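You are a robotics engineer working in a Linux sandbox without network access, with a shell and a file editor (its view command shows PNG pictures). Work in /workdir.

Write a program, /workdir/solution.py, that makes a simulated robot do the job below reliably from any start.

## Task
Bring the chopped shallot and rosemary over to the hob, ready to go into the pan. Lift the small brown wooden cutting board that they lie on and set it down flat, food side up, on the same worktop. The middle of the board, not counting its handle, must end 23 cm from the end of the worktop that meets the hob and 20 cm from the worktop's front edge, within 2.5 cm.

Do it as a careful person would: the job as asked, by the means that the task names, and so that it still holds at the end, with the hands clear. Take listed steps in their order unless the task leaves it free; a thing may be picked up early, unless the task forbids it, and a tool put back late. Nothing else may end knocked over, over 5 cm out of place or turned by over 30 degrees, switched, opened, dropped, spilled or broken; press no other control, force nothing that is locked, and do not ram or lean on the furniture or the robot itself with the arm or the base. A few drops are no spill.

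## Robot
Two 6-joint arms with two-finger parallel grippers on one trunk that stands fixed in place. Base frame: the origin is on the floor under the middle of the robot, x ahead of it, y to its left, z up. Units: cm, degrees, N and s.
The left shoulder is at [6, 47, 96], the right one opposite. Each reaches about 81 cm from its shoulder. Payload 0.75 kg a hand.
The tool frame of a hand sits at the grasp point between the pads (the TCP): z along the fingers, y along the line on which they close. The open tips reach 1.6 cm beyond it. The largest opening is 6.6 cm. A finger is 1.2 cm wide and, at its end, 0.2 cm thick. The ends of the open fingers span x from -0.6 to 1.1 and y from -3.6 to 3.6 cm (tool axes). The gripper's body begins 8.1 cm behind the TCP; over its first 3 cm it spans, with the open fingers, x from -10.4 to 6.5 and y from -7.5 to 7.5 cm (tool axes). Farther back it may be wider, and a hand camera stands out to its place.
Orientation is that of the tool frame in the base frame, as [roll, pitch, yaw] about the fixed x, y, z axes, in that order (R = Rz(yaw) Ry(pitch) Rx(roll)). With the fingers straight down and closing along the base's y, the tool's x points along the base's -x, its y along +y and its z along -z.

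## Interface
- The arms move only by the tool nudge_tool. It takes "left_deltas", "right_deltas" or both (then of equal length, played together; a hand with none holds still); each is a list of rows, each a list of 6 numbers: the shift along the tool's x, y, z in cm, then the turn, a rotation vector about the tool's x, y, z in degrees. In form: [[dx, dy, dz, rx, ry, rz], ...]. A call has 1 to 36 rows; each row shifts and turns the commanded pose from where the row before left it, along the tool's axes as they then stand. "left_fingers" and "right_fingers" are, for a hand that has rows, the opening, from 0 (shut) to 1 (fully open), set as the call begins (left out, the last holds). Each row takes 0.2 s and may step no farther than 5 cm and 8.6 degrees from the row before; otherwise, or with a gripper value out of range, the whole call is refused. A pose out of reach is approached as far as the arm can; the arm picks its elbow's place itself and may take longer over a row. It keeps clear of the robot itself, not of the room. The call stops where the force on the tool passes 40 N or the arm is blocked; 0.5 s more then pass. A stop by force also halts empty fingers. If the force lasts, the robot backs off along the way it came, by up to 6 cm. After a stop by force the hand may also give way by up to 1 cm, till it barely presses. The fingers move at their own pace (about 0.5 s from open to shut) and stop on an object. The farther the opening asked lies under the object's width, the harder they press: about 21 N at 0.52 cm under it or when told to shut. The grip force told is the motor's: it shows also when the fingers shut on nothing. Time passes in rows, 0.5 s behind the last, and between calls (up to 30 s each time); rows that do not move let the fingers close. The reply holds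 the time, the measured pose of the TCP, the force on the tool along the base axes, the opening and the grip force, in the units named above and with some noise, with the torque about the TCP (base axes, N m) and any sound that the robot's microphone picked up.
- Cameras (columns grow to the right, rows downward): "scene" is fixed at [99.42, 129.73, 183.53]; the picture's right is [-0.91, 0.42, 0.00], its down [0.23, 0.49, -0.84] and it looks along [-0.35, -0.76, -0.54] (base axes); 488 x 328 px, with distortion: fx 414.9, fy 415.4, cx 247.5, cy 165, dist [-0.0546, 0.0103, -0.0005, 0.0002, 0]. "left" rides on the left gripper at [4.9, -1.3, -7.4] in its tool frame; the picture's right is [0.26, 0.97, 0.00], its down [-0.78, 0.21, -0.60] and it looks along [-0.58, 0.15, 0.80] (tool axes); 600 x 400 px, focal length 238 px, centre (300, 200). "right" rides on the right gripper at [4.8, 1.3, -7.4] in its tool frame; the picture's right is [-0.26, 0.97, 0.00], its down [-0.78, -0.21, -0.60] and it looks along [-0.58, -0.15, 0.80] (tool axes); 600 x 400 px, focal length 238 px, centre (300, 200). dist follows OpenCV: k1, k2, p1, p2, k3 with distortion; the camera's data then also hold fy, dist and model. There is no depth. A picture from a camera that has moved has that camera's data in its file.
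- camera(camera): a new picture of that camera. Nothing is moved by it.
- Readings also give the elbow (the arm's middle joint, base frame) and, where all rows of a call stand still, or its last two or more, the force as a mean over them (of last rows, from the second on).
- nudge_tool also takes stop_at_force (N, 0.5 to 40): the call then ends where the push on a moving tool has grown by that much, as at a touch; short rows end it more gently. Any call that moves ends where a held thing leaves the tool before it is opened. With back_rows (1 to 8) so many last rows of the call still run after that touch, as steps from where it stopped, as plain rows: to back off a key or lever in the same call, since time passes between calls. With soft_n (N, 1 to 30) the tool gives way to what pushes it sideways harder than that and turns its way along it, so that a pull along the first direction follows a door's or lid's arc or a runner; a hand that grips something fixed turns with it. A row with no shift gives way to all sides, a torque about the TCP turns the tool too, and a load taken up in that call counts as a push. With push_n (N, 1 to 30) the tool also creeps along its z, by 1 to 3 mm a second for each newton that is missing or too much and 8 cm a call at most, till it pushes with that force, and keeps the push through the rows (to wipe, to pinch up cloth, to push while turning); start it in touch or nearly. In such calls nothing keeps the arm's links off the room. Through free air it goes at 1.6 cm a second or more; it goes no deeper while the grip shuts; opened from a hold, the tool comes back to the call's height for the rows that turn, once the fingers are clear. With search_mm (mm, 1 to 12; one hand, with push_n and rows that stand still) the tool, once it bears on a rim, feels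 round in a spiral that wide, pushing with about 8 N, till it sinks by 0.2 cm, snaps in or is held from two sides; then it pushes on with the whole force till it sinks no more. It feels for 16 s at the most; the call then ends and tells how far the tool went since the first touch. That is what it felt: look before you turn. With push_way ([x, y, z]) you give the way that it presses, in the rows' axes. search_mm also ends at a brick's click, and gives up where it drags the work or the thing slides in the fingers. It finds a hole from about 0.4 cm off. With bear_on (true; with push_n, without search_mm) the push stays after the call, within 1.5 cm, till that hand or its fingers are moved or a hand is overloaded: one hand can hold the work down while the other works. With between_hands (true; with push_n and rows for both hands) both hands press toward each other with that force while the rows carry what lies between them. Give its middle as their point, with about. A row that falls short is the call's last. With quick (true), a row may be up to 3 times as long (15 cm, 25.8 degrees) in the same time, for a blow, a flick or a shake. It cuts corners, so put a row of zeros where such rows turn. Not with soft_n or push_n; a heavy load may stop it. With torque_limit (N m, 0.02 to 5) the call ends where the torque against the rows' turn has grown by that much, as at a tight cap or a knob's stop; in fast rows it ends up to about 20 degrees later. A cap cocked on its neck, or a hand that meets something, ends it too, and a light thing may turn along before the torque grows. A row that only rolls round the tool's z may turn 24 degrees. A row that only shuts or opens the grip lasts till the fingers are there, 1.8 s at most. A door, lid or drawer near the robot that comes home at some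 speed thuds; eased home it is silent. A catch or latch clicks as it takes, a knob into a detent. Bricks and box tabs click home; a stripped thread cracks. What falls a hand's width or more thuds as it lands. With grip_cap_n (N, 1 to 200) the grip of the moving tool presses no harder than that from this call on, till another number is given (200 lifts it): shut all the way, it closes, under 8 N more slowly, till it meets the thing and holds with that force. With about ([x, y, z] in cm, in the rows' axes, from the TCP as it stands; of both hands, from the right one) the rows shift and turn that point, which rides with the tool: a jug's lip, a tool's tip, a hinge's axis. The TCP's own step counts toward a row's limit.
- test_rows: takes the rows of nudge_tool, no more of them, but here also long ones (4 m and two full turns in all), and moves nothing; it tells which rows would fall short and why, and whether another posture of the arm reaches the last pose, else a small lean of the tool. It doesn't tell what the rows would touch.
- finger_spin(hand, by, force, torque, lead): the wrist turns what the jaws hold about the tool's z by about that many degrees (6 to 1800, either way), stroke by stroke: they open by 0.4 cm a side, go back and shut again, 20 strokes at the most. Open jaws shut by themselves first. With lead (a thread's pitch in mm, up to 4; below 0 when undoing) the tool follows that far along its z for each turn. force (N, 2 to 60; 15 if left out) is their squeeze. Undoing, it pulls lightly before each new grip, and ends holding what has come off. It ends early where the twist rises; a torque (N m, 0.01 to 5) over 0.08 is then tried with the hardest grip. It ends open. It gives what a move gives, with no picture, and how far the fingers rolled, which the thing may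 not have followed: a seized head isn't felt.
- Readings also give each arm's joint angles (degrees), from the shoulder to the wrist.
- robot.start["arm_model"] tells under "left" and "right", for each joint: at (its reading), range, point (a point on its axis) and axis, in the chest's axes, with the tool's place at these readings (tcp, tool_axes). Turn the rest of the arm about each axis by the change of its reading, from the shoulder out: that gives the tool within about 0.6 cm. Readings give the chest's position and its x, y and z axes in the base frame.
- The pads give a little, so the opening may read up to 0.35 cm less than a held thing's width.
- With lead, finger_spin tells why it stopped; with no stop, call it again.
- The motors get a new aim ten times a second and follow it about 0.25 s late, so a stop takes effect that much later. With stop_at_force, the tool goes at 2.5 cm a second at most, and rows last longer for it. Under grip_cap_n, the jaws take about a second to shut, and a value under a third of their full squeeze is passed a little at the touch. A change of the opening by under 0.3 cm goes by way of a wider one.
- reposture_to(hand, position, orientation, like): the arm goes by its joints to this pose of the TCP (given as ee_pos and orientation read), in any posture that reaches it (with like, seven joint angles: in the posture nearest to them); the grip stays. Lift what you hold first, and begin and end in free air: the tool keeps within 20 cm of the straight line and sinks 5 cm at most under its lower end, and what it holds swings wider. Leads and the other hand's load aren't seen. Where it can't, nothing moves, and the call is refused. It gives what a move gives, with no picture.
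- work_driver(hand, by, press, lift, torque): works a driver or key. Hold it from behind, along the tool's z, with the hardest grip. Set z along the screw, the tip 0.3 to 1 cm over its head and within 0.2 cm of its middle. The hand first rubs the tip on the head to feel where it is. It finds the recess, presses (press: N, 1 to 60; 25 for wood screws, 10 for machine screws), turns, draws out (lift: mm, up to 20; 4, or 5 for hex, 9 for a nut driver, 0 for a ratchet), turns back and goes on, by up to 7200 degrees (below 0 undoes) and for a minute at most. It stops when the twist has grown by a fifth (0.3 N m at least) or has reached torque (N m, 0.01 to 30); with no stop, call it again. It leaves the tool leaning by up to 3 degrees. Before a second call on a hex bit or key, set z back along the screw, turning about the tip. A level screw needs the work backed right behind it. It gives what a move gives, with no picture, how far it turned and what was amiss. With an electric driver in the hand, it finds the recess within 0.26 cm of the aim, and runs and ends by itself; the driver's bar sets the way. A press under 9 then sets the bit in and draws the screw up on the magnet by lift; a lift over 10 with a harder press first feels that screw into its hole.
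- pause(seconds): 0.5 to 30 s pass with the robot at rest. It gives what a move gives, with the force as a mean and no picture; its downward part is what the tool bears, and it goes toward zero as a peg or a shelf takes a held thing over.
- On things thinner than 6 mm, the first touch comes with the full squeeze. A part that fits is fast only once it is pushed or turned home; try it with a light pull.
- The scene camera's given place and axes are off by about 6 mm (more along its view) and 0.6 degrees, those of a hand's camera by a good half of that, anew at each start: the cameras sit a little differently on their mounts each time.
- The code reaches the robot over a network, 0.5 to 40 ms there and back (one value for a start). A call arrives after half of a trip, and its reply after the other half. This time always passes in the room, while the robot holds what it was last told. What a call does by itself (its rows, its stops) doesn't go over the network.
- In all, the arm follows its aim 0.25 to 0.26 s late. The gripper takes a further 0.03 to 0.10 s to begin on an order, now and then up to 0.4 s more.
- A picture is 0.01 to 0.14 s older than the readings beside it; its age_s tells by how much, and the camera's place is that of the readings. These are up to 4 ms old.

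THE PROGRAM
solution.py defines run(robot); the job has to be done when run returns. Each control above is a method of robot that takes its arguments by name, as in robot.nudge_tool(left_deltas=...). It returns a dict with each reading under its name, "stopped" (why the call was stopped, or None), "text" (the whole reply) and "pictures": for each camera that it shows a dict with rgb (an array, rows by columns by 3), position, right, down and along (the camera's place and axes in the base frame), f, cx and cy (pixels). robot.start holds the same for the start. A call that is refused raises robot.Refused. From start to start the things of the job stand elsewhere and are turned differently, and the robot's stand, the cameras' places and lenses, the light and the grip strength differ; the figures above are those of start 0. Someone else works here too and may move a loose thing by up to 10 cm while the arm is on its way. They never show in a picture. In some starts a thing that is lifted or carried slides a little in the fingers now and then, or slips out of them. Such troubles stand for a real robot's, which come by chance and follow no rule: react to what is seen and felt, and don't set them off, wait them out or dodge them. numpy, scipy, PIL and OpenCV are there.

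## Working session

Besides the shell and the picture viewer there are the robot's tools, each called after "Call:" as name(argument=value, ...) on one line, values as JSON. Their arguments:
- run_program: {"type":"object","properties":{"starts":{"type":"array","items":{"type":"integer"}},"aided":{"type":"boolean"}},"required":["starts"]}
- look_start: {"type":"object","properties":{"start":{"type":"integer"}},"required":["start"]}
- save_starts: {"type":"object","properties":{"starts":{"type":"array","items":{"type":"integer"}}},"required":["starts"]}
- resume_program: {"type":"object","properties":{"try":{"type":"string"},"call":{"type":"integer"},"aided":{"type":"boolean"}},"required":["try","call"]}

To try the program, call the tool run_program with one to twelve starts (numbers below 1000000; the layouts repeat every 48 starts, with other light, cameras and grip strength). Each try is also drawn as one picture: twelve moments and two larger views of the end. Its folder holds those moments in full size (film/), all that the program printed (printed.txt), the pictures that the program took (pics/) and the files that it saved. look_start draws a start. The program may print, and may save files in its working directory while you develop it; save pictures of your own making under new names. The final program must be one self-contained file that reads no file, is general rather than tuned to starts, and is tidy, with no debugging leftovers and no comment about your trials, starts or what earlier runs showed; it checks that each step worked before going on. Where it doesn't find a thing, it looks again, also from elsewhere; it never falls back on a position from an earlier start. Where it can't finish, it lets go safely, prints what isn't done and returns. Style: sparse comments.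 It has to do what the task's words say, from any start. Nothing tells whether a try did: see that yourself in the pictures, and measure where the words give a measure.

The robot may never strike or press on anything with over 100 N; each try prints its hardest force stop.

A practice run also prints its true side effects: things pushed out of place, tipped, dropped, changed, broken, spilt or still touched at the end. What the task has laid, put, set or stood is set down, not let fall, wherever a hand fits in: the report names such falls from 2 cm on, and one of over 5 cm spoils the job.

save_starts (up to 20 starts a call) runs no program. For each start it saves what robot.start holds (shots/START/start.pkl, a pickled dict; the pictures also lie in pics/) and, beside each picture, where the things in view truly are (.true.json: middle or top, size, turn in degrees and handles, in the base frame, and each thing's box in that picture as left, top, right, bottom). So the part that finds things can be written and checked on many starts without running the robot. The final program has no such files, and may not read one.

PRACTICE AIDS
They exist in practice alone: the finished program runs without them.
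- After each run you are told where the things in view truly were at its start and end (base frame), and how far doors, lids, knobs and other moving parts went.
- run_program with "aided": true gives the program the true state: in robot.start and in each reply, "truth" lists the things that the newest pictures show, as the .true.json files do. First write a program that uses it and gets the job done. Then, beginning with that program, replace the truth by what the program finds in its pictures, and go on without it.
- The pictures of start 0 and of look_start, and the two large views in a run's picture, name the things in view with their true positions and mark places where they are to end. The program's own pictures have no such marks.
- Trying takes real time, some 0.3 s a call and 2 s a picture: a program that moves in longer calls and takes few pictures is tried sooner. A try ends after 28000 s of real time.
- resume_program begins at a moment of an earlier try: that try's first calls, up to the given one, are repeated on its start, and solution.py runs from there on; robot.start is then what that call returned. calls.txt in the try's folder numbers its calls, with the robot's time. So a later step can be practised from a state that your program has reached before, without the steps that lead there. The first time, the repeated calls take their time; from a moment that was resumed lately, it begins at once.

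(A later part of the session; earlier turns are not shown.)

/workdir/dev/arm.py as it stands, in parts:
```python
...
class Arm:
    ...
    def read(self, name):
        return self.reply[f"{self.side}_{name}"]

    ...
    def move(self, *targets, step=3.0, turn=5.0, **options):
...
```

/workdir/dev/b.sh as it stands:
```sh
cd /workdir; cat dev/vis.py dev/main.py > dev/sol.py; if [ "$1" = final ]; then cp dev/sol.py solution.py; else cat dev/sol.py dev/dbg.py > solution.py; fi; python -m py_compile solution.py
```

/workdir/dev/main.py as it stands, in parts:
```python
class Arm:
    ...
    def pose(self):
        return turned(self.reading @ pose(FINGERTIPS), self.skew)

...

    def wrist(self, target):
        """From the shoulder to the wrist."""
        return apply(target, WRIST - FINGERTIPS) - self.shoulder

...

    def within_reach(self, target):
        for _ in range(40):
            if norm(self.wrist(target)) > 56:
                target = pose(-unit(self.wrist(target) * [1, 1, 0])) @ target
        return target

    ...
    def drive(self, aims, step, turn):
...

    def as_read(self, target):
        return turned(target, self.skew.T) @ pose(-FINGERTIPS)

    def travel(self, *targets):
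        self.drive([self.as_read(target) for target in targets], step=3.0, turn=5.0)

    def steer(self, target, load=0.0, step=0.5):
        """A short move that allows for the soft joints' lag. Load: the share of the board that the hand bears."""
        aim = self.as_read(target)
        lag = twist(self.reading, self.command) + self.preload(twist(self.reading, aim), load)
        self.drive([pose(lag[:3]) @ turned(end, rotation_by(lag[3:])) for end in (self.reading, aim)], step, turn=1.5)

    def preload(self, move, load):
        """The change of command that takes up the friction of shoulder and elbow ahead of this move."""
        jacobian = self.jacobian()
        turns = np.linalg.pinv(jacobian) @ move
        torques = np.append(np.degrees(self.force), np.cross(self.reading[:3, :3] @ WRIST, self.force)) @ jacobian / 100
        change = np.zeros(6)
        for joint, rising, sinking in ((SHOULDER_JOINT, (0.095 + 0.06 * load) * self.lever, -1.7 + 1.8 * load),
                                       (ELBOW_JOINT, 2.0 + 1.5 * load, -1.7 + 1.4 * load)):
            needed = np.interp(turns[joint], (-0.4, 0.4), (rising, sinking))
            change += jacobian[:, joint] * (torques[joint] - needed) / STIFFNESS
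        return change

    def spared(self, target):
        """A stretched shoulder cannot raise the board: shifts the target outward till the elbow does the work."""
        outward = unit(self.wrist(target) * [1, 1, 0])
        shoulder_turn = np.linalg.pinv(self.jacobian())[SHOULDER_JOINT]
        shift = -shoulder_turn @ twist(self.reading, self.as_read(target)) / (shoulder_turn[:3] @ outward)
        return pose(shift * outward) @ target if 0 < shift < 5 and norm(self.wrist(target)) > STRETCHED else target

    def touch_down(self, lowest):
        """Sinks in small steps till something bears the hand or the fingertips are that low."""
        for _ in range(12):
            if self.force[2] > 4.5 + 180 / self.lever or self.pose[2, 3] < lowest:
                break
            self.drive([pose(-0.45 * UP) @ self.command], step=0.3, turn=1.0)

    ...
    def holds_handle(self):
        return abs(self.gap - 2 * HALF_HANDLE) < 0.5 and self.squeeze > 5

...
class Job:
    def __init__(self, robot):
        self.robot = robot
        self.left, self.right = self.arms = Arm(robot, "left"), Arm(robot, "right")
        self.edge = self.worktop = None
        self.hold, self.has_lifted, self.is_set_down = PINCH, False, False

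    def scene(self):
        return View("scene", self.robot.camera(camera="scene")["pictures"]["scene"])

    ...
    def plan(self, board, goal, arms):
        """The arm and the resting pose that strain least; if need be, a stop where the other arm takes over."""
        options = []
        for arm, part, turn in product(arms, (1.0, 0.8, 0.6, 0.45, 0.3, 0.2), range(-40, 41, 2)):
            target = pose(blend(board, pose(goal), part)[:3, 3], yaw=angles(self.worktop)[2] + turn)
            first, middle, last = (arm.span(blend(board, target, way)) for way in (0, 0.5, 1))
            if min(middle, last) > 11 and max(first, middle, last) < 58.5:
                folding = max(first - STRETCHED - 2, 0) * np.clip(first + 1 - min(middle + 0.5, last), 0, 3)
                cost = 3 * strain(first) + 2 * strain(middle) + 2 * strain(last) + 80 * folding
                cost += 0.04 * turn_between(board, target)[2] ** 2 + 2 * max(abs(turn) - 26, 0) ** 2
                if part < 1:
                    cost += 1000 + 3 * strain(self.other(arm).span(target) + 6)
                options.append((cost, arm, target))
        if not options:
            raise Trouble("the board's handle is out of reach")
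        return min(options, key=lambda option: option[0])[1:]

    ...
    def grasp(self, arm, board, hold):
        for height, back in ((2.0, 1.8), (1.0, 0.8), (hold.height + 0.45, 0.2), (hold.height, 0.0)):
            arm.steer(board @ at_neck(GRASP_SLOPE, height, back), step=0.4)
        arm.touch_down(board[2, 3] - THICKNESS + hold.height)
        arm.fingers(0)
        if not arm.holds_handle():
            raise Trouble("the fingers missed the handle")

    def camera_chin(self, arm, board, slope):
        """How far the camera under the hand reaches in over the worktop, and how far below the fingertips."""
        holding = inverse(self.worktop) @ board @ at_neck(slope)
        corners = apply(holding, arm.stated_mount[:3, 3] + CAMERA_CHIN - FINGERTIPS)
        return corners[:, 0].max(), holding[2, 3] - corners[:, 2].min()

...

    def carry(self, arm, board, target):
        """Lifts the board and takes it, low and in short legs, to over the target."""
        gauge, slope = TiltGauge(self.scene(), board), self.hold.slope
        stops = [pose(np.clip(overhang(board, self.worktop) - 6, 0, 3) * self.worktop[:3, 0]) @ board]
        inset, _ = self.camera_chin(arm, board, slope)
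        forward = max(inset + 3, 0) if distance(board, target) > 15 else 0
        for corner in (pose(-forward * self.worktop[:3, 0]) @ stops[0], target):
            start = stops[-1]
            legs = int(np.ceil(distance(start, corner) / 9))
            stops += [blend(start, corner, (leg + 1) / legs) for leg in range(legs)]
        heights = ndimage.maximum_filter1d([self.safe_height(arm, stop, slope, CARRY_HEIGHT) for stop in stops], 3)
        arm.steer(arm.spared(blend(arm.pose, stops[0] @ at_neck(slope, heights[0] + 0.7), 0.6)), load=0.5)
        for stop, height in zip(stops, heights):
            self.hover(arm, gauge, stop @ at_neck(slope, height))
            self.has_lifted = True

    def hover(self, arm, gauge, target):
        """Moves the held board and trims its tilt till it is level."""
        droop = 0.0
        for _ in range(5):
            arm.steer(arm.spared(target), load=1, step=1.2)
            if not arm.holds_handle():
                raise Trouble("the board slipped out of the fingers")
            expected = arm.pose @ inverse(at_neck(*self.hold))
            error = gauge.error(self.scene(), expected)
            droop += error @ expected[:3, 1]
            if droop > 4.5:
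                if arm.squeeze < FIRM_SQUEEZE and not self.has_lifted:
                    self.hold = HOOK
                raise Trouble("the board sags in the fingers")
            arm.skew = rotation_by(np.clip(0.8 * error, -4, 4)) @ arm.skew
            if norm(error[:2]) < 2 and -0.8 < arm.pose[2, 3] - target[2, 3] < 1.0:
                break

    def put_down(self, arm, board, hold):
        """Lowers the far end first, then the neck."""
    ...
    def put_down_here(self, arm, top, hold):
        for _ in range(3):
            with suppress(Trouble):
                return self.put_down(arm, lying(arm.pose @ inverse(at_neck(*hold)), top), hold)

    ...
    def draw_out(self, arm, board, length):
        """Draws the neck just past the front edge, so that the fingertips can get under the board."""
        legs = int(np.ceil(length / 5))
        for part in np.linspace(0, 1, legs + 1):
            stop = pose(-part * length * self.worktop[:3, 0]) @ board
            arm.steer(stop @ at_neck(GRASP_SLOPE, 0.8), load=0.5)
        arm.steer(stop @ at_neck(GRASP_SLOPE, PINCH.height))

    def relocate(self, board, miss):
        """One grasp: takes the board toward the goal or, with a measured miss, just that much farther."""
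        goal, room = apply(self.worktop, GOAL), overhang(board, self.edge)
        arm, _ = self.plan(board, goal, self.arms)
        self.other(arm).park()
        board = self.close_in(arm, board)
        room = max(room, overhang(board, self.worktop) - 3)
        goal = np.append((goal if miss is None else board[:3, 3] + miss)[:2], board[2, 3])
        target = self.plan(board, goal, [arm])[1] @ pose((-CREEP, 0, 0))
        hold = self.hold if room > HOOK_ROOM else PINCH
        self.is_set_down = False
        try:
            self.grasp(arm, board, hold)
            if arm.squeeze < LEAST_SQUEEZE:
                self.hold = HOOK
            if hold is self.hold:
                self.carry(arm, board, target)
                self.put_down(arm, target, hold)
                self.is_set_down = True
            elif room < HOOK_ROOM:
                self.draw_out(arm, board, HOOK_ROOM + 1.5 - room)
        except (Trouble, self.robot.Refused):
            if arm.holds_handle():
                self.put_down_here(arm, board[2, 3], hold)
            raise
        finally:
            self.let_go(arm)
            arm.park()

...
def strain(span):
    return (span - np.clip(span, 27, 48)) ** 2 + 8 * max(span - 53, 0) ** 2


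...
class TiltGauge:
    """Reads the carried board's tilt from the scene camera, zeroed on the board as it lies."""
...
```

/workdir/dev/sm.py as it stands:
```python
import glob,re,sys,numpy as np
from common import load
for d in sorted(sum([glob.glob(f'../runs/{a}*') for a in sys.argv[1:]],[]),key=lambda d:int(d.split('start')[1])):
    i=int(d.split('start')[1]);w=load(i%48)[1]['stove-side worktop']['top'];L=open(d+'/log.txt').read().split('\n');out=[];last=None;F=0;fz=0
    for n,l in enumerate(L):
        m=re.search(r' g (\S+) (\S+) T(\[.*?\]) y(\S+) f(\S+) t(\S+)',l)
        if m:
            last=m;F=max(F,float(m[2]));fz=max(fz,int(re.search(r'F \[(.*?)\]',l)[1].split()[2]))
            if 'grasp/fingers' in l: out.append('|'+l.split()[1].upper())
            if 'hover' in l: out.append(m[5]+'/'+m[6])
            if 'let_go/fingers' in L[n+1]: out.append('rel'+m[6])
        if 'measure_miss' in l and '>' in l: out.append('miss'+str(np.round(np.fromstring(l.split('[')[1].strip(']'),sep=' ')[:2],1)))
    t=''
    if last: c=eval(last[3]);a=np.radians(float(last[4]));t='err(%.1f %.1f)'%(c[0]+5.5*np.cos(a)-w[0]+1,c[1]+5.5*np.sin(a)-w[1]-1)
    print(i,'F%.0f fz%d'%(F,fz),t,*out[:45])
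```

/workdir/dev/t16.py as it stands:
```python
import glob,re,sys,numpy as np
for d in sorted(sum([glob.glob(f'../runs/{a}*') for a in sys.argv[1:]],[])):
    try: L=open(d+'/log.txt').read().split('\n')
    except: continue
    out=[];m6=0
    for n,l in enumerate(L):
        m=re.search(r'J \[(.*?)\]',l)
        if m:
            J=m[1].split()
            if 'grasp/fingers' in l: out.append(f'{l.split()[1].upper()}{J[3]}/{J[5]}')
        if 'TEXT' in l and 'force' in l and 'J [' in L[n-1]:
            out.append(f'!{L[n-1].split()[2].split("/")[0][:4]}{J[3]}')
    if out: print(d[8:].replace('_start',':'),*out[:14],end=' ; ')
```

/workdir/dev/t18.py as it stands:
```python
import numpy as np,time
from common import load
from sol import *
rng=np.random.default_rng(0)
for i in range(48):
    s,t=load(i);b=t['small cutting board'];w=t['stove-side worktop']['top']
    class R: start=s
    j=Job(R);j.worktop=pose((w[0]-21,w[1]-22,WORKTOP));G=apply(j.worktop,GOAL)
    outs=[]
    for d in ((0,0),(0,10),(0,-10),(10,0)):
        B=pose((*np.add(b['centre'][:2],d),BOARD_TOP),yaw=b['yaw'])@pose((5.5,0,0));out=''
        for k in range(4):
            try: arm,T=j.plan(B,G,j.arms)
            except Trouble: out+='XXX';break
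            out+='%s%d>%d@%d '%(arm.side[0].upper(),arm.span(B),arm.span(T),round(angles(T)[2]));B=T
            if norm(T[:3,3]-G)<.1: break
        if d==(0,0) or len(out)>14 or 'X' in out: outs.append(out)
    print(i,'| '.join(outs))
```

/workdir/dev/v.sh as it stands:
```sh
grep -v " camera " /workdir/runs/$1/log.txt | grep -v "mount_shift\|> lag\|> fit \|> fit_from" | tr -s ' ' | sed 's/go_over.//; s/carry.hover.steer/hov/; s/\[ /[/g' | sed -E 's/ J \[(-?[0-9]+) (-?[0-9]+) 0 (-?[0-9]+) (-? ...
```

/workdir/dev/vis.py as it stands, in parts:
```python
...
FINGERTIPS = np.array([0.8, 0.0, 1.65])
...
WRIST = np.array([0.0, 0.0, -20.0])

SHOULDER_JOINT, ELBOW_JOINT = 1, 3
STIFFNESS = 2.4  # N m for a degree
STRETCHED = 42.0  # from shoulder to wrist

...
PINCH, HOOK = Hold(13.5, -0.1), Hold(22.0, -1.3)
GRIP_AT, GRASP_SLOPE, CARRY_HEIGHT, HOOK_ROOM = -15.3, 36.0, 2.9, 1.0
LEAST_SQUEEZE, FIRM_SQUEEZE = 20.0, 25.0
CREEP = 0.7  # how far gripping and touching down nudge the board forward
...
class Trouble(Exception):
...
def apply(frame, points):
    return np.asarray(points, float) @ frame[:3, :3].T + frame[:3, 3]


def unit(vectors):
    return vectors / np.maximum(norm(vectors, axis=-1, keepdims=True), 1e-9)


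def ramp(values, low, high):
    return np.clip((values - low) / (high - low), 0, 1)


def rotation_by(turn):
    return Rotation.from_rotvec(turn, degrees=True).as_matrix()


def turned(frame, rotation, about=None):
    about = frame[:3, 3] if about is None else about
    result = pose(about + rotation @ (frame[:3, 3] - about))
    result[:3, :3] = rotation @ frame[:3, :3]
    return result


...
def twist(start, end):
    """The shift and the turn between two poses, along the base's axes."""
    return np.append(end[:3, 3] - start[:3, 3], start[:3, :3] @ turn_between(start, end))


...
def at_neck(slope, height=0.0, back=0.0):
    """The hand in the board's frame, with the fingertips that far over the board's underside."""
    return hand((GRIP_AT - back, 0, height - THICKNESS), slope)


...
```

Call:
run_program(starts=[5,0,21,25,7,27], aided=true)

```text
start 5: the program ran to its end; ended at 224 s after 154 calls; force stops 0; side effects: none; picture: runs/030_start5/film.png
truly, at the start (base frame, cm): small cutting board middle [43.2, 17.9, 92.2], turned 0.0 degrees; stove-side worktop top [66.0, -18.0, 91.4], turned -90.0 degrees
truly, at the end (base frame, cm): small cutting board middle [59.8, -13.0, 92.2], turned -27.0 degrees; stove-side worktop top [66.0, -18.0, 91.4], turned -90.0 degrees; roast potato piece middle [50.5, -50.5, 93.4], turned -84.0 degrees; roast potato piece middle [52.2, -50.9, 93.6], turned -33.0 degrees; roast potato piece middle [49.4, -53.1, 93.5], turned -90.0 degrees; roast potato piece middle [54.7, -49.3, 93.6], turned -90.0 degrees; roast potato piece middle [51.7, -52.6, 93.4], turned -89.0 degrees; roast potato piece middle [53.6, -51.4, 93.2], turned -89.0 degrees; roast potato piece middle [56.2,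 -50.4, 94.2], turned -81.0 degrees; roast potato piece middle [57.4, -49.7, 93.3], turned -91.0 degrees; roast potato piece middle [55.8, -51.4, 93.2], turned -90.0 degrees; roast potato piece middle [51.0, -55.2, 93.2], turned -90.0 degrees; roast potato piece middle [53.5, -54.0, 93.6], turned -90.0 degrees; roast potato piece middle [53.1, -55.6, 93.5], turned -64.0 degrees; roast potato piece middle [57.4, -52.8, 93.4], turned -90.0 degrees; roast potato piece middle [56.4, -55.0, 95.2], turned -87.0 degrees
truly, parts that move: cutlery drawer slides from 0 (shut) to 420 (open) mm: 0 at the start, 0 to 0 on the way, 0 at the end
Looking again: the left arm was stopped (stopped in row 5 (left hand): the held thing left the tool; the commanded pose is now the measured one).
The board lies by the hob, 1.7 cm from the asked place.

start 0: the program ran to its end; ended at 192 s after 128 calls; force stops 0; side effects: none; picture: runs/030_start0/film.png
truly, at the start (base frame, cm): small cutting board middle [47.3, 19.8, 92.2], turned 0.0 degrees; stove-side worktop top [66.0, -23.0, 91.4], turned -90.0 degrees
truly, at the end (base frame, cm): small cutting board middle [60.1, -18.4, 92.2], turned -37.0 degrees; stove-side worktop top [66.0, -23.0, 91.4], turned -90.0 degrees; roast potato piece middle [50.5, -55.5, 93.4], turned -84.0 degrees; roast potato piece middle [52.2, -55.9, 93.6], turned -33.0 degrees; roast potato piece middle [54.7, -54.3, 93.6], turned -90.0 degrees; roast potato piece middle [49.4, -58.1, 93.5], turned -90.0 degrees; roast potato piece middle [51.7, -57.6, 93.4], turned -89.0 degrees; roast potato piece middle [56.2, -55.5, 94.2], turned -81.0 degrees; roast potato piece middle [53.6, -56.4, 93.2], turned -89.0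 degrees; roast potato piece middle [57.4, -54.7, 93.3], turned -91.0 degrees; roast potato piece middle [55.8, -56.4, 93.2], turned -90.0 degrees; roast potato piece middle [53.5, -59.0, 93.6], turned -90.0 degrees; roast potato piece middle [51.0, -60.2, 93.2], turned -90.0 degrees; roast potato piece middle [53.1, -60.6, 93.5], turned -64.0 degrees; roast potato piece middle [57.3, -57.8, 93.4], turned -90.0 degrees; roast potato piece middle [56.4, -60.0, 95.2], turned -87.0 degrees
truly, parts that move: cutlery drawer slides from 0 (shut) to 420 (open) mm: 0 at the start, 0 to 0 on the way, 0 at the end; baking top drawer slides from 0 (shut) to 420 (open) mm: 0 at the start, 0 to 0 on the way, 0 at the end
Looking again: the board sags in the fingers.
Looking again: the left arm was stopped (stopped in row 18 (left hand): the held thing left the tool; the commanded pose is now the measured one).
Looking again: the right arm was stopped (stopped in row 4 (right hand): the held thing left the tool; the commanded pose is now the measured one).
The board lies by the hob, 0.5 cm from the asked place.

start 21: the program ran to its end; ended at 63 s after 43 calls; force stops 0; side effects: none; picture: runs/030_start21/film.png
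truly, at the start (base frame, cm): small cutting board middle [52.0, -4.2, 92.2], turned 0.0 degrees; stove-side worktop top [61.0, -23.0, 91.4], turned -90.0 degrees; roast potato piece middle [49.7, -54.3, 93.6], turned -90.0 degrees; roast potato piece middle [47.2, -55.9, 93.6], turned -33.0 degrees; roast potato piece middle [44.4, -58.1, 93.5], turned -90.0 degrees; roast potato piece middle [51.2, -55.5, 94.2], turned -81.0 degrees; roast potato piece middle [52.4, -54.7, 93.3], turned -91.0 degrees; cutlery drawer middle [62.3, -19.2, 77.5], slid to 0.0 (shut 0.0, open 42.0)
truly, at the end (base frame, cm): small cutting board middle [55.4, -19.2, 92.2], turned -28.0 degrees; stove-side worktop top [61.0, -23.0, 91.4], turned -90.0 degrees; roast potato piece middle [45.5, -55.5, 93.4], turned -84.0 degrees; roast potato piece middle [49.7, -54.3, 93.6], turned -90.0 degrees; roast potato piece middle [47.2, -55.9, 93.6], turned -33.0 degrees; roast potato piece middle [44.4, -58.1, 93.5], turned -90.0 degrees; roast potato piece middle [51.2, -55.5, 94.2], turned -81.0 degrees; roast potato piece middle [48.6, -56.4, 93.2], turned -89.0 degrees; roast potato piece middle [46.7, -57.6, 93.4], turned -89.0 degrees; roast potato piece middle [52.4, -54.7, 93.3], turned -91.0 degrees; roast potato piece middle [50.8, -56.4, 93.2], turned -90.0 degrees; roast potato piece middle [48.5, -59.0, 93.6], turned -90.0 degrees; roast potato piece middle [46.0, -60.2, 93.2], turned -90.0 degrees; roast potato piece middle [52.3, -57.8, 93.4], turned -90.0 degrees; roast potato piece middle [55.3, -56.0, 93.5], turned -89.0 degrees; roast potato piece middle [48.1, -60.6, 93.5], turned -64.0 degrees
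truly, parts that move: cutlery drawer slides from 0 (shut) to 420 (open) mm: 0 at the start, 0 to 0 on the way, 0 at the end
The board lies by the hob, 0.5 cm from the asked place.

start 25: the program ran to its end; ended at 65 s after 44 calls; force stops 0; side effects: none; picture: runs/030_start25/film.png
truly, at the start (base frame, cm): small cutting board middle [56.9, 1.8, 92.2], turned 0.0 degrees; stove-side worktop top [66.0, -23.0, 91.4], turned -90.0 degrees; roast potato piece middle [50.5, -55.5, 93.4], turned -84.0 degrees
truly, at the end (base frame, cm): small cutting board middle [60.3, -18.7, 92.2], turned -36.0 degrees; stove-side worktop top [66.0, -23.0, 91.4], turned -90.0 degrees; roast potato piece middle [50.5, -55.5, 93.4], turned -84.0 degrees; roast potato piece middle [52.2, -55.9, 93.6], turned -33.0 degrees; roast potato piece middle [54.7, -54.3, 93.6], turned -90.0 degrees; roast potato piece middle [49.4, -58.1, 93.5], turned -90.0 degrees; roast potato piece middle [51.7, -57.6, 93.4], turned -89.0 degrees; roast potato piece middle [56.2, -55.5, 94.2], turned -81.0 degrees; roast potato piece middle [53.6, -56.4, 93.2], turned -89.0 degrees; roast potato piece middle [57.4, -54.7, 93.3], turned -91.0 degrees; roast potato piece middle [55.8, -56.4, 93.2], turned -90.0 degrees; roast potato piece middle [51.0, -60.2, 93.2], turned -90.0 degrees; roast potato piece middle [53.5, -59.0, 93.6], turned -90.0 degrees; roast potato piece middle [53.1, -60.6, 93.5], turned -64.0 degrees; roast potato piece middle [57.3, -57.8, 93.4], turned -90.0 degrees; roast potato piece middle [56.4, -60.0, 95.2], turned -87.0 degrees
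truly, parts that move: cutlery drawer slides from 0 (shut) to 420 (open) mm: 0 at the start, 0 to 0 on the way, 0 at the end
The board lies by the hob, 0.2 cm from the asked place.

start 7: the program ran to its end; ended at 72 s after 51 calls; force stops 0; side effects: none; picture: runs/030_start7/film.png
truly, at the start (base frame, cm): small cutting board middle [58.1, 19.0, 92.2], turned 0.0 degrees; stove-side worktop top [61.0, -23.0, 91.4], turned -90.0 degrees
truly, at the end (base frame, cm): small cutting board middle [55.2, -18.8, 92.2], turned -35.0 degrees; stove-side worktop top [61.0, -23.0, 91.4], turned -90.0 degrees; roast potato piece middle [45.5, -55.5, 93.4], turned -84.0 degrees; roast potato piece middle [47.2, -55.9, 93.6], turned -33.0 degrees; roast potato piece middle [49.7, -54.3, 93.6], turned -90.0 degrees; roast potato piece middle [44.4, -58.1, 93.5], turned -90.0 degrees; roast potato piece middle [51.2, -55.4, 94.2], turned -81.0 degrees; roast potato piece middle [48.6, -56.4, 93.2], turned -89.0 degrees; roast potato piece middle [46.7, -57.6, 93.4], turned -89.0 degrees; roast potato piece middle [52.4, -54.7, 93.3], turned -91.0 degrees; roast potato piece middle [50.8, -56.4, 93.2], turned -90.0 degrees; roast potato piece middle [48.5, -59.0, 93.6], turned -90.0 degrees; roast potato piece middle [46.0, -60.2, 93.2], turned -90.0 degrees; roast potato piece middle [52.4, -57.8, 93.4], turned -90.0 degrees; roast potato piece middle [48.1, -60.6, 93.5], turned -64.0 degrees; roast potato piece middle [55.3, -56.0, 93.5], turned -89.0 degrees
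truly, parts that move: cutlery drawer slides from 0 (shut) to 420 (open) mm: 0 at the start, 0 to 0 on the way, 0 at the end; baking top drawer slides from 0 (shut) to 420 (open) mm: 0 at the start, 0 to 0 on the way, 0 at the end
The board lies by the hob, 0.2 cm from the asked place.

start 27: the program ran to its end; ended at 109 s after 81 calls; force stops 0; side effects: none; picture: runs/030_start27/film.png
truly, at the start (base frame, cm): small cutting board middle [60.8, 6.7, 92.2], turned 0.0 degrees; stove-side worktop top [61.0, -23.0, 91.4], turned -90.0 degrees; roast potato piece middle [45.5, -55.5, 93.4], turned -84.0 degrees; roast potato piece middle [49.7, -54.3, 93.6], turned -90.0 degrees; roast potato piece middle [47.2, -55.9, 93.6], turned -33.0 degrees; roast potato piece middle [44.4, -58.1, 93.5], turned -90.0 degrees; roast potato piece middle [51.2, -55.4, 94.2], turned -81.0 degrees; roast potato piece middle [52.4, -54.7, 93.3], turned -91.0 degrees; roast potato piece middle [48.5, -59.0, 93.6], turned -90.0 degrees; roast potato piece middle [46.0, -60.2, 93.2], turned -90.0 degrees; roast potato piece middle [52.4, -57.8, 93.4], turned -90.0 degrees; roast potato piece middle [55.3, -56.0, 93.5], turned -89.0 degrees; cutlery drawer middle [62.3, -19.1, 77.5], slid to 0.0 (shut 0.0, open 42.0); roast potato piece middle [48.1, -60.6, 93.5], turned -64.0 degrees; roast potato piece middle [57.2, -55.9, 93.9], turned -140.0 degrees; roast potato piece middle [51.4, -60.0, 95.2], turned -87.0 degrees
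truly, at the end (base frame, cm): small cutting board middle [55.4, -18.4, 92.2], turned -29.0 degrees; stove-side worktop top [61.0, -23.0, 91.4], turned -90.0 degrees; roast potato piece middle [45.5, -55.5, 93.4], turned -84.0 degrees; roast potato piece middle [47.2, -55.9, 93.6], turned -33.0 degrees; roast potato piece middle [49.7, -54.3, 93.6], turned -90.0 degrees; roast potato piece middle [44.4, -58.1, 93.5], turned -90.0 degrees; roast potato piece middle [51.2, -55.4, 94.2], turned -81.0 degrees; roast potato piece middle [48.6, -56.4, 93.2], turned -89.0 degrees; roast potato piece middle [46.7, -57.6, 93.4], turned -89.0 degrees; roast potato piece middle [52.4, -54.7, 93.3], turned -91.0 degrees; roast potato piece middle [50.8, -56.4, 93.2], turned -90.0 degrees; roast potato piece middle [48.5, -59.0, 93.6], turned -90.0 degrees; roast potato piece middle [46.0, -60.2, 93.2], turned -90.0 degrees; roast potato piece middle [52.4, -57.8, 93.4], turned -90.0 degrees; roast potato piece middle [48.1, -60.6, 93.5], turned -64.0 degrees; roast potato piece middle [55.3, -56.0, 93.5], turned -89.0 degrees
truly, parts that move: cutlery drawer slides from 0 (shut) to 420 (open) mm: 0 at the start, 0 to 0 on the way, 0 at the end
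The board lies by the hob, 0.8 cm from the asked place.
```

```bash
cd /workdir/dev && python sm.py 030 | cut -c1-420; python t16.py 030
```

```text
0 F22 fz12 err(-0.5 0.3) |L 2.6/4.5 3.3/5.1 2.8/2.9 2.2/3.0 2.2/2.4 2.2/2.9 0.0/3.7 miss[-1.2 -0.9] |L miss[-2.2  0.5] |R 0.0/0.0 miss[-2.6  0.3] |R 2.7/3.4 4.0/4.6 miss[ 0.5 -0.1]
5 F21 fz12 err(-0.3 1.5) |L 0.0/3.1 0.0/1.9 |L rel0.0 |L 3.6/5.3 4.6/5.6 3.9/4.2 4.6/5.1 4.0/4.3 3.2/4.3 miss[-0.3 -2.2] |L |R 3.1/3.9 3.7/4.3 3.6/3.8 miss[ 0.2 -1.6]
7 F34 fz11 err(-0.3 0.0) |L 2.2/3.4 2.5/3.4 2.7/3.1 2.0/2.7 1.6/2.6 1.6/2.1 2.0/2.6 miss[0.1 0.1]
21 F34 fz10 err(0.3 0.2) |R 2.2/3.1 2.8/4.1 2.6/2.8 miss[-0.3 -0.4]
25 F28 fz12 err(-0.3 0.1) |R 0.0/3.4 1.1/1.8 1.9/2.3 2.8/3.1 2.6/3.4 miss[ 0.1 -0.1]
27 F34 fz12 err(0.2 0.9) |L 4.2/5.5 4.4/5.8 2.2/2.6 2.7/3.7 2.1/3.1 2.0/3.1 miss[2.3 1. ] |R 2.9/3.4 3.5/4.1 miss[-0.2 -0.8]
030:0 L128/46 !put_13 L20/43 R62/77 R59/78 ; 030:21 R88/54 ; 030:25 R62/58 ; 030:27 L82/47 R84/76 ; 030:5 L126/54 L125/48 L124/48 L54/31 R74/80 ; 030:7 L111/39 ; 
```

```bash
cd /workdir/dev && sh v.sh 030_start0 | grep -v "close_in/\|park/\|grasp/steer\|let_go/steer\|put_down/touch\|> plan\|> find\|overlook\|find_work" | sed 's/ J[0-9-].*//' | cut -c1-130 | head -64
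```

```text
 > close_in [52. 19.2 92.8][0. 0. -1.]
19 l grasp/fingers [36.7 19.6 90.8][0.5 38.3 -0.7] F [-4 0 6] g 4.39 20.7 T[47.6, 19.8, 92.2] y0.0 f0.0 t0.0
21 l carry/steer [38.2 19.7 92.8][0.4 25.2 -0.4] F [1 1 3] g 4.41 20.5 T[48.9, 19.6, 93.6] y0.0 f0.0 t2.7
22 l hov [39.4 19.5 93.9][-0.1 16. -1.2] F [0 -2 1] g 4.39 21.0 T[49.9, 19.1, 95.8] y-1.0 f2.6 t4.5
 > error [-0.58 -2.37 -1.06]
24 l hov [39.7 19. 94.6][-0.3 16.1 -0.1] F [0 3 -16] g 4.39 20.8 T[50.2, 18.8, 96.4] y0.0 f3.3 t5.1
 > error [0.2 -0.61 -0.29]
26 l hov [41.4 13.4 93.6][0.5 17.9 -6.1] F [-8 12 -2] g 4.39 21.3 T[51.9, 12.2, 95.1] y-6.0 f2.8 t2.9
 > error [-0.65 -0.71 0.31]
28 l hov [43.9 6.9 93.6][0.2 18.9 -13.7] F [-10 13 -3] g 4.39 21.2 T[54.2, 4.5, 94.9] y-13.0 f2.2 t3.0
 > error [-0.71 0.7 0.27]
30 l hov [46.5 0.2 93.3][0.3 18. -20.5] F [-10 15 -2] g 4.39 21.4 T[56.4, -3.3, 94.6] y-20.0 f2.2 t2.4
 > error [-0.6 0.09 0.78]
32 l hov [49.4 -5.9 93.8][0.2 18.1 -28.2] F [-11 17 -2] g 4.39 21.3 T[58.8, -10.5, 94.8] y-27.0 f2.2 t2.9
 > error [-0.26 0.31 0.86]
34 l hov [52.8 -12.4 95. ][0.1 16.9 -34.9] F [-13 19 2] g 4.39 20.7 T[61.5, -17.6, 94.1] y-33.0 f0.0 t3.7
 > error [2.61 5.06 1.64]
36 l put_down_here/put_down/steer [52.8 -12.7 94.7][-0.6 20.4 -35.6] F [-12 22 2] g 4.39 21.0 T[61.5, -17.9, 93.8] y-33.0 f0.0 t3.
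37 l put_down_here/put_down/steer [52.8 -12.7 93.8][-1. 30.1 -35.8] F [-16 28 -3] g 4.39 20.9 T[61.6, -18.0, 93.1] y-33.0 f0.0 t1.
38 l put_down_here/put_down/steer [52.6 -12.5 92.6][-0.9 37.4 -35.7] F [-7 12 -2] g 4.39 20.6 T[61.1, -17.5, 92.3] y-34.0 f0.0 t0.
39 l put_down_here/put_down/steer [52.6 -12.6 92.6][-1.2 37.2 -36.1] F [0 -3 2] g 4.39 21.4 T[61.1, -17.6, 92.2] y-34.0 f0.0 t0.0
 TEXT None ight_finger_force: 0.1 | right_joint angles: [-1.6, -32.4, 0.0, 103.4, 1.7, 89.5, -1.1] | right_elbow: [-4.97, -46.98, 
45 l let_go/fingers [52.8 -12.7 92.6][-1.4 35.7 -36.3] F [-4 8 0] g 6.6 0.0 T[61.4, -18.0, 92.2] y-34.0 f0.0 t0.0
 > measure_miss [-1.16 -0.92 -0. ]
 > close_in [65.4 -21.6 93.5][-0. 0. -34.6]
64 l grasp/touch_down [52.9 -13. 91.9][-0.5 34.9 -35.7] F [7 -15 6] g 6.57 0.1 T[61.4, -18.0, 92.2] y-34.0 f0.0 t0.0
65 l grasp/touch_down [52.9 -13. 91.9][-0.5 34.6 -35.8] F [7 -15 8] g 6.57 0.0 T[61.4, -18.0, 92.2] y-34.0 f0.0 t0.0
66 l grasp/fingers [53. -13. 92.][-0.5 34.5 -35.6] F [7 -16 8] g 4.38 21.4 T[61.6, -18.3, 92.3] y-34.0 f0.0 t0.0
68 l carry/steer [54.6 -15.1 98.7][-1.5 18.6 -35.5] F [1 -3 -1] g 0.03 17.0 T[62.4, -19.4, 92.2] y-33.0 f0.0 t0.0
 TEXT stopped in row 18 (left hand): the held thing left the tool; the commanded pose is now the measured one ht_elbow: [-4.48, -4
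69 l let_go/fingers [54.5 -15.1 98.4][-1.4 18.8 -35.5] F [1 -5 -1] g 6.59 0.0 T[62.4, -19.4, 92.2] y-33.0 f0.0 t0.0
 > measure_miss [-2.15 0.52 -0. ]
 > close_in [67.1 -22.9 93.1][-0. 0. -33.2]
86 r grasp/fingers [54.2 -14.6 91.5][-2.3 35.7 -34.2] F [4 12 10] g 4.38 21.0 T[62.5, -19.6, 92.3] y-33.0 f0.0 t0.0
88 r carry/steer [54.9 -14.3 95.9][0.4 22.9 -33. ] F [8 10 -1] g 4.47 0.2 T[62.9, -19.2, 92.3] y-33.0 f0.0 t0.1
89 r hov [54.7 -14.2 96.1][0.6 21.5 -33. ] F [-8 -8 -1] g 0.0 16.8 T[62.9, -19.2, 92.2] y-33.0 f0.0 t0.0
 TEXT stopped in row 4 (right hand): the held thing left the tool; the commanded pose is now the measured one ht_elbow: [21.25, -2
90 r let_go/fingers [54.7 -14.2 96.1][0.6 21.6 -33. ] F [-5 -7 -1] g 6.63 0.0 T[62.9, -19.2, 92.2] y-33.0 f0.0 t0.0
 > measure_miss [-2.6 0.33 -0. ]
 > close_in [67.5 -22.7 93.1][0. 0. -33.1]
107 r grasp/touch_down [54.7 -14.4 91.5][-1.9 35.9 -34.7] F [4 5 5] g 6.63 0.1 T[62.9, -19.2, 92.2] y-33.0 f0.0 t0.0
108 r grasp/touch_down [54.7 -14.4 91.5][-1.7 35.6 -34.6] F [0 4 10] g 6.63 0.0 T[62.9, -19.2, 92.2] y-33.0 f0.0 t0.0
109 r grasp/fingers [54.7 -14.4 91.5][-2.1 35.3 -34.6] F [2 8 12] g 4.38 20.9 T[63.0, -19.4, 92.2] y-33.0 f0.0 t0.0
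111 r carry/steer [55.3 -14.3 95.5][0.3 23.4 -33.5] F [10 10 -5] g 4.41 20.6 T[63.4, -19.2, 94.9] y-33.0 f0.0 t5.3
112 r hov [54.5 -14.1 95. ][-1.1 14.7 -33.4] F [3 1 -1] g 4.4 20.7 T[62.7, -19.0, 95.3] y-33.0 f2.7 t3.4
 > error [-0.78 -0.36 0.1 ]
114 r hov [52.3 -12.6 96. ][-1.2 13.4 -36.2] F [-15 -24 -4] g 4.4 21.5 T[60.2, -17.9, 96.6] y-35.0 f4.0 t4.6
 > error [0.09 -0.37 0.97]
116 r put_down/steer [51.8 -12.8 95. ][-1.9 18.3 -38.2] F [-14 -21 -7] g 4.4 21.4 T[59.5, -18.3, 94.7] y-37.0 f1.0 t3.9
117 r put_down/steer [52. -12.8 93.3][-2.2 26.5 -38.5] F [-3 2 -10] g 4.4 21.1 T[59.9, -18.4, 93.3] y-37.0 f0.0 t2.0
118 r put_down/steer [52. -12.8 91.9][-2.1 36.8 -38. ] F [8 14 -9] g 4.4 20.7 T[60.0, -18.4, 92.4] y-37.0 f0.0 t0.3
119 r put_down/steer [52.1 -12.7 91.7][-2. 36.8 -38.2] F [-18 -20 3] g 4.4 20.9 T[60.1, -18.4, 92.2] y-37.0 f0.0 t0.0
121 r let_go/fingers [52.2 -12.7 91.7][-1.9 36.6 -38.2] F [-6 -9 -1] g 6.58 0.1 T[60.1, -18.4, 92.2] y-37.0 f0.0 t0.0
 > measure_miss [0.46 -0.08 -0. ]
```

```bash
cd /workdir/dev && python - <<'EOF'
s=open('main.py').read()
old=s[s.index("    def wrist(self"):s.index("    def within_reach(")]
new='''    def as_read(self, target):
        return turned(target, self.skew.T) @ pose(-FINGERTIPS)

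    def wrist(self, target):
        """From the shoulder to the wrist."""
        return apply(self.as_read(target), WRIST) - self.shoulder

    def span(self, board):
        """How far the arm is stretched to grip the board there."""
        return norm(self.wrist(board @ at_neck(GRASP_SLOPE)))

    def sinking(self, target):
        """By how many degrees shoulder and elbow sink on the way to the target."""
        wrists = np.array([self.wrist(self.pose), self.wrist(target)])
        bends = np.arccos(np.minimum(norm(wrists, axis=1) / ARM_LENGTH, 1))
        return np.degrees([-np.arcsin(unit(wrists)[:, 2]) - bends, 2 * bends]) @ (-1, 1)

'''
s=s.replace('''    def as_read(self, target):
        return turned(target, self.skew.T) @ pose(-FINGERTIPS)

''','')
s=s.replace(old,new)
old=s[s.index("    def steer(self"):s.index("    def touch_down(")]
new='''    def steer(self, target, load=0.0, step=0.5):
        """A short move that allows for the soft joints' lag. Load: the share of the board that the hand bears."""
        lag = twist(self.reading, self.command) + self.preload(target, load)
        ends = self.reading, self.as_read(target)
        self.drive([pose(lag[:3]) @ turned(end, rotation_by(lag[3:])) for end in ends], step, turn=1.5)

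    def preload(self, target, load):
        """The change of command that takes up the friction of shoulder and elbow ahead of a move."""
        jacobian = self.jacobian()[:, SHOULDER_AND_ELBOW]
        torques = np.append(np.degrees(self.force), np.cross(self.reading[:3, :3] @ WRIST, self.force)) @ jacobian / 100
        to_rise = np.array([(0.095 + 0.06 * load) * self.lever, 2.0 + 1.5 * load])
        to_sink = np.array([-1.7 + 1.8 * load, -1.7 + 1.4 * load])
        needed = to_rise + ramp(self.sinking(target), -0.4, 0.4) * (to_sink - to_rise)
        return jacobian @ (torques - needed) / STIFFNESS

    def spared(self, target):
        """A stretched shoulder cannot raise the board: shifts the target outward till the elbow does the work."""
        if norm(self.wrist(target)) > STRETCHED:
            for shift in np.arange(0, 5, 0.1):
                shifted = pose(shift * unit(self.wrist(target) * [1, 1, 0])) @ target
                if self.sinking(shifted)[0] > -0.1:
                    return shifted
        return target

'''
s=s.replace(old,new)
s=s.replace("max(first, middle, last) < 58.5","max(first, middle, last) < ARM_LENGTH - 1")
s=s.replace("max(first - STRETCHED - 2, 0)","max(first - STRETCHED - 3.5, 0)")
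s=s.replace("(span - np.clip(span, 27, 48)) ** 2 + 8 * max(span - 53, 0) ** 2","(span - np.clip(span, 28, 50)) ** 2 + 8 * max(span - 55, 0) ** 2")
s=s.replace("self.hold, self.has_lifted, self.is_set_down = PINCH, False, False","self.squeeze, self.least_squeeze = np.inf, LEAST_SQUEEZE\n        self.is_set_down = False")
s=s.replace("def carry(self, arm, board, target):","def carry(self, arm, board, target, hold):").replace("TiltGauge(self.scene(), board), self.hold.slope","TiltGauge(self.scene(), board), hold.slope")
s=s.replace('''            self.hover(arm, gauge, stop @ at_neck(slope, height))
            self.has_lifted = True
''','''            self.hover(arm, gauge, stop @ at_neck(slope, height), hold)
''').replace("def hover(self, arm, gauge, target):","def hover(self, arm, gauge, target, hold):").replace("at_neck(*self.hold)","at_neck(*hold)")
s=s.replace('''                if arm.squeeze < FIRM_SQUEEZE and not self.has_lifted:
                    self.hold = HOOK
''','')
old=s[s.index("        hold = self.hold if room"):s.index("            if arm.holds_handle():\n                self.put_down_here")]
new='''        hold = self.best_hold(room) if room > HOOK_ROOM else PINCH
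        self.is_set_down = False
        try:
            self.grasp(arm, board, hold)
            if hold is self.best_hold(room):
                self.carry(arm, board, target, hold)
                self.put_down(arm, target, hold)
                self.is_set_down = True
            elif room < HOOK_ROOM:
                self.draw_out(arm, board, HOOK_ROOM + 1.5 - room)
        except (Trouble, self.robot.Refused):
            self.least_squeeze += 1.2
'''
s=s.replace(old,new)
s=s.replace('''            raise Trouble("the fingers missed the handle")
''','''            raise Trouble("the fingers missed the handle")
        self.squeeze = min(self.squeeze, arm.squeeze)

    def best_hold(self, room):
        is_weak = self.squeeze < self.least_squeeze or (self.squeeze < FIRM_SQUEEZE and room > HOOK_ROOM)
        return HOOK if is_weak else PINCH
''')
open('main.py','w').write(s)
v=open('vis.py').read()
v=v.replace("SHOULDER_JOINT, ELBOW_JOINT = 1, 3","SHOULDER_AND_ELBOW = [1, 3]").replace("STRETCHED = 42.0  # from shoulder to wrist","ARM_LENGTH, STRETCHED = 60.6, 42.0  # from shoulder to wrist").replace("20.0, 25.0","20.3, 23.0")
open('vis.py','w').write(v)
EOF
sh b.sh; python t18.py | tr '\n' ';' | cut -c1-1500
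```

```text
0 L32>55@8 R48>51@-28 | L24>55@18 R49>53@-32 | L40>53@12 R47>51@-28 | L37>57@-2 R50>52@-30 ;1 R40>21@-30 | L46>52@-8 R44>21@-30 ;2 L37>55@-30 ;3 L44>50@-20 ;4 L46>55@-28 ;5 L32>57@-32 ;6 L40>57@-32 ;7 L38>58@-34 ;8 L30>55@-28 ;9 R41>27@-26 | L44>51@-2 R44>27@-26 ;10 L38>57@-32 ;11 L38>58@-34 ;12 L33>55@-28 ;13 L43>52@-26 ;14 L37>50@-20 ;15 L44>53@-2 R46>27@-14 | L35>53@-2 R45>27@-14 | L49>55@-12 R48>28@-16 ;16 L41>57@-32 ;17 L35>50@-2 ;18 L34>55@-28 ;19 L40>50@-20 ;20 L39>54@-26 ;21 R47>49@-30 ;22 L31>57@-32 ;23 L31>55@-30 ;24 R47>27@-26 | L38>51@-2 R44>27@-26 ;25 R55>56@-38 | L43>57@0 R51>53@-32 | L57>59@-18 R55>56@-38 ;26 L32>52@-26 ;27 L49>58@-34 ;28 L39>58@-34 ;29 L35>50@-14 ;30 L40>54@-26 ;31 L50>57@-32 ;32 L38>50@-20 ;33 L43>58@-34 ;34 L41>50@-20 ;35 L40>55@-30 ;36 L39>52@-26 ;37 L41>54@-26 ;38 L40>50@-20 ;39 L38>50@-20 ;40 L42>55@-28 ;41 L40>54@-26 ;42 L20>41@0 ;43 L36>55@-28 ;44 L30>52@-26 ;45 L36>52@-26 ;46 L41>54@-26 ;47 L44>57@-32 ;
```

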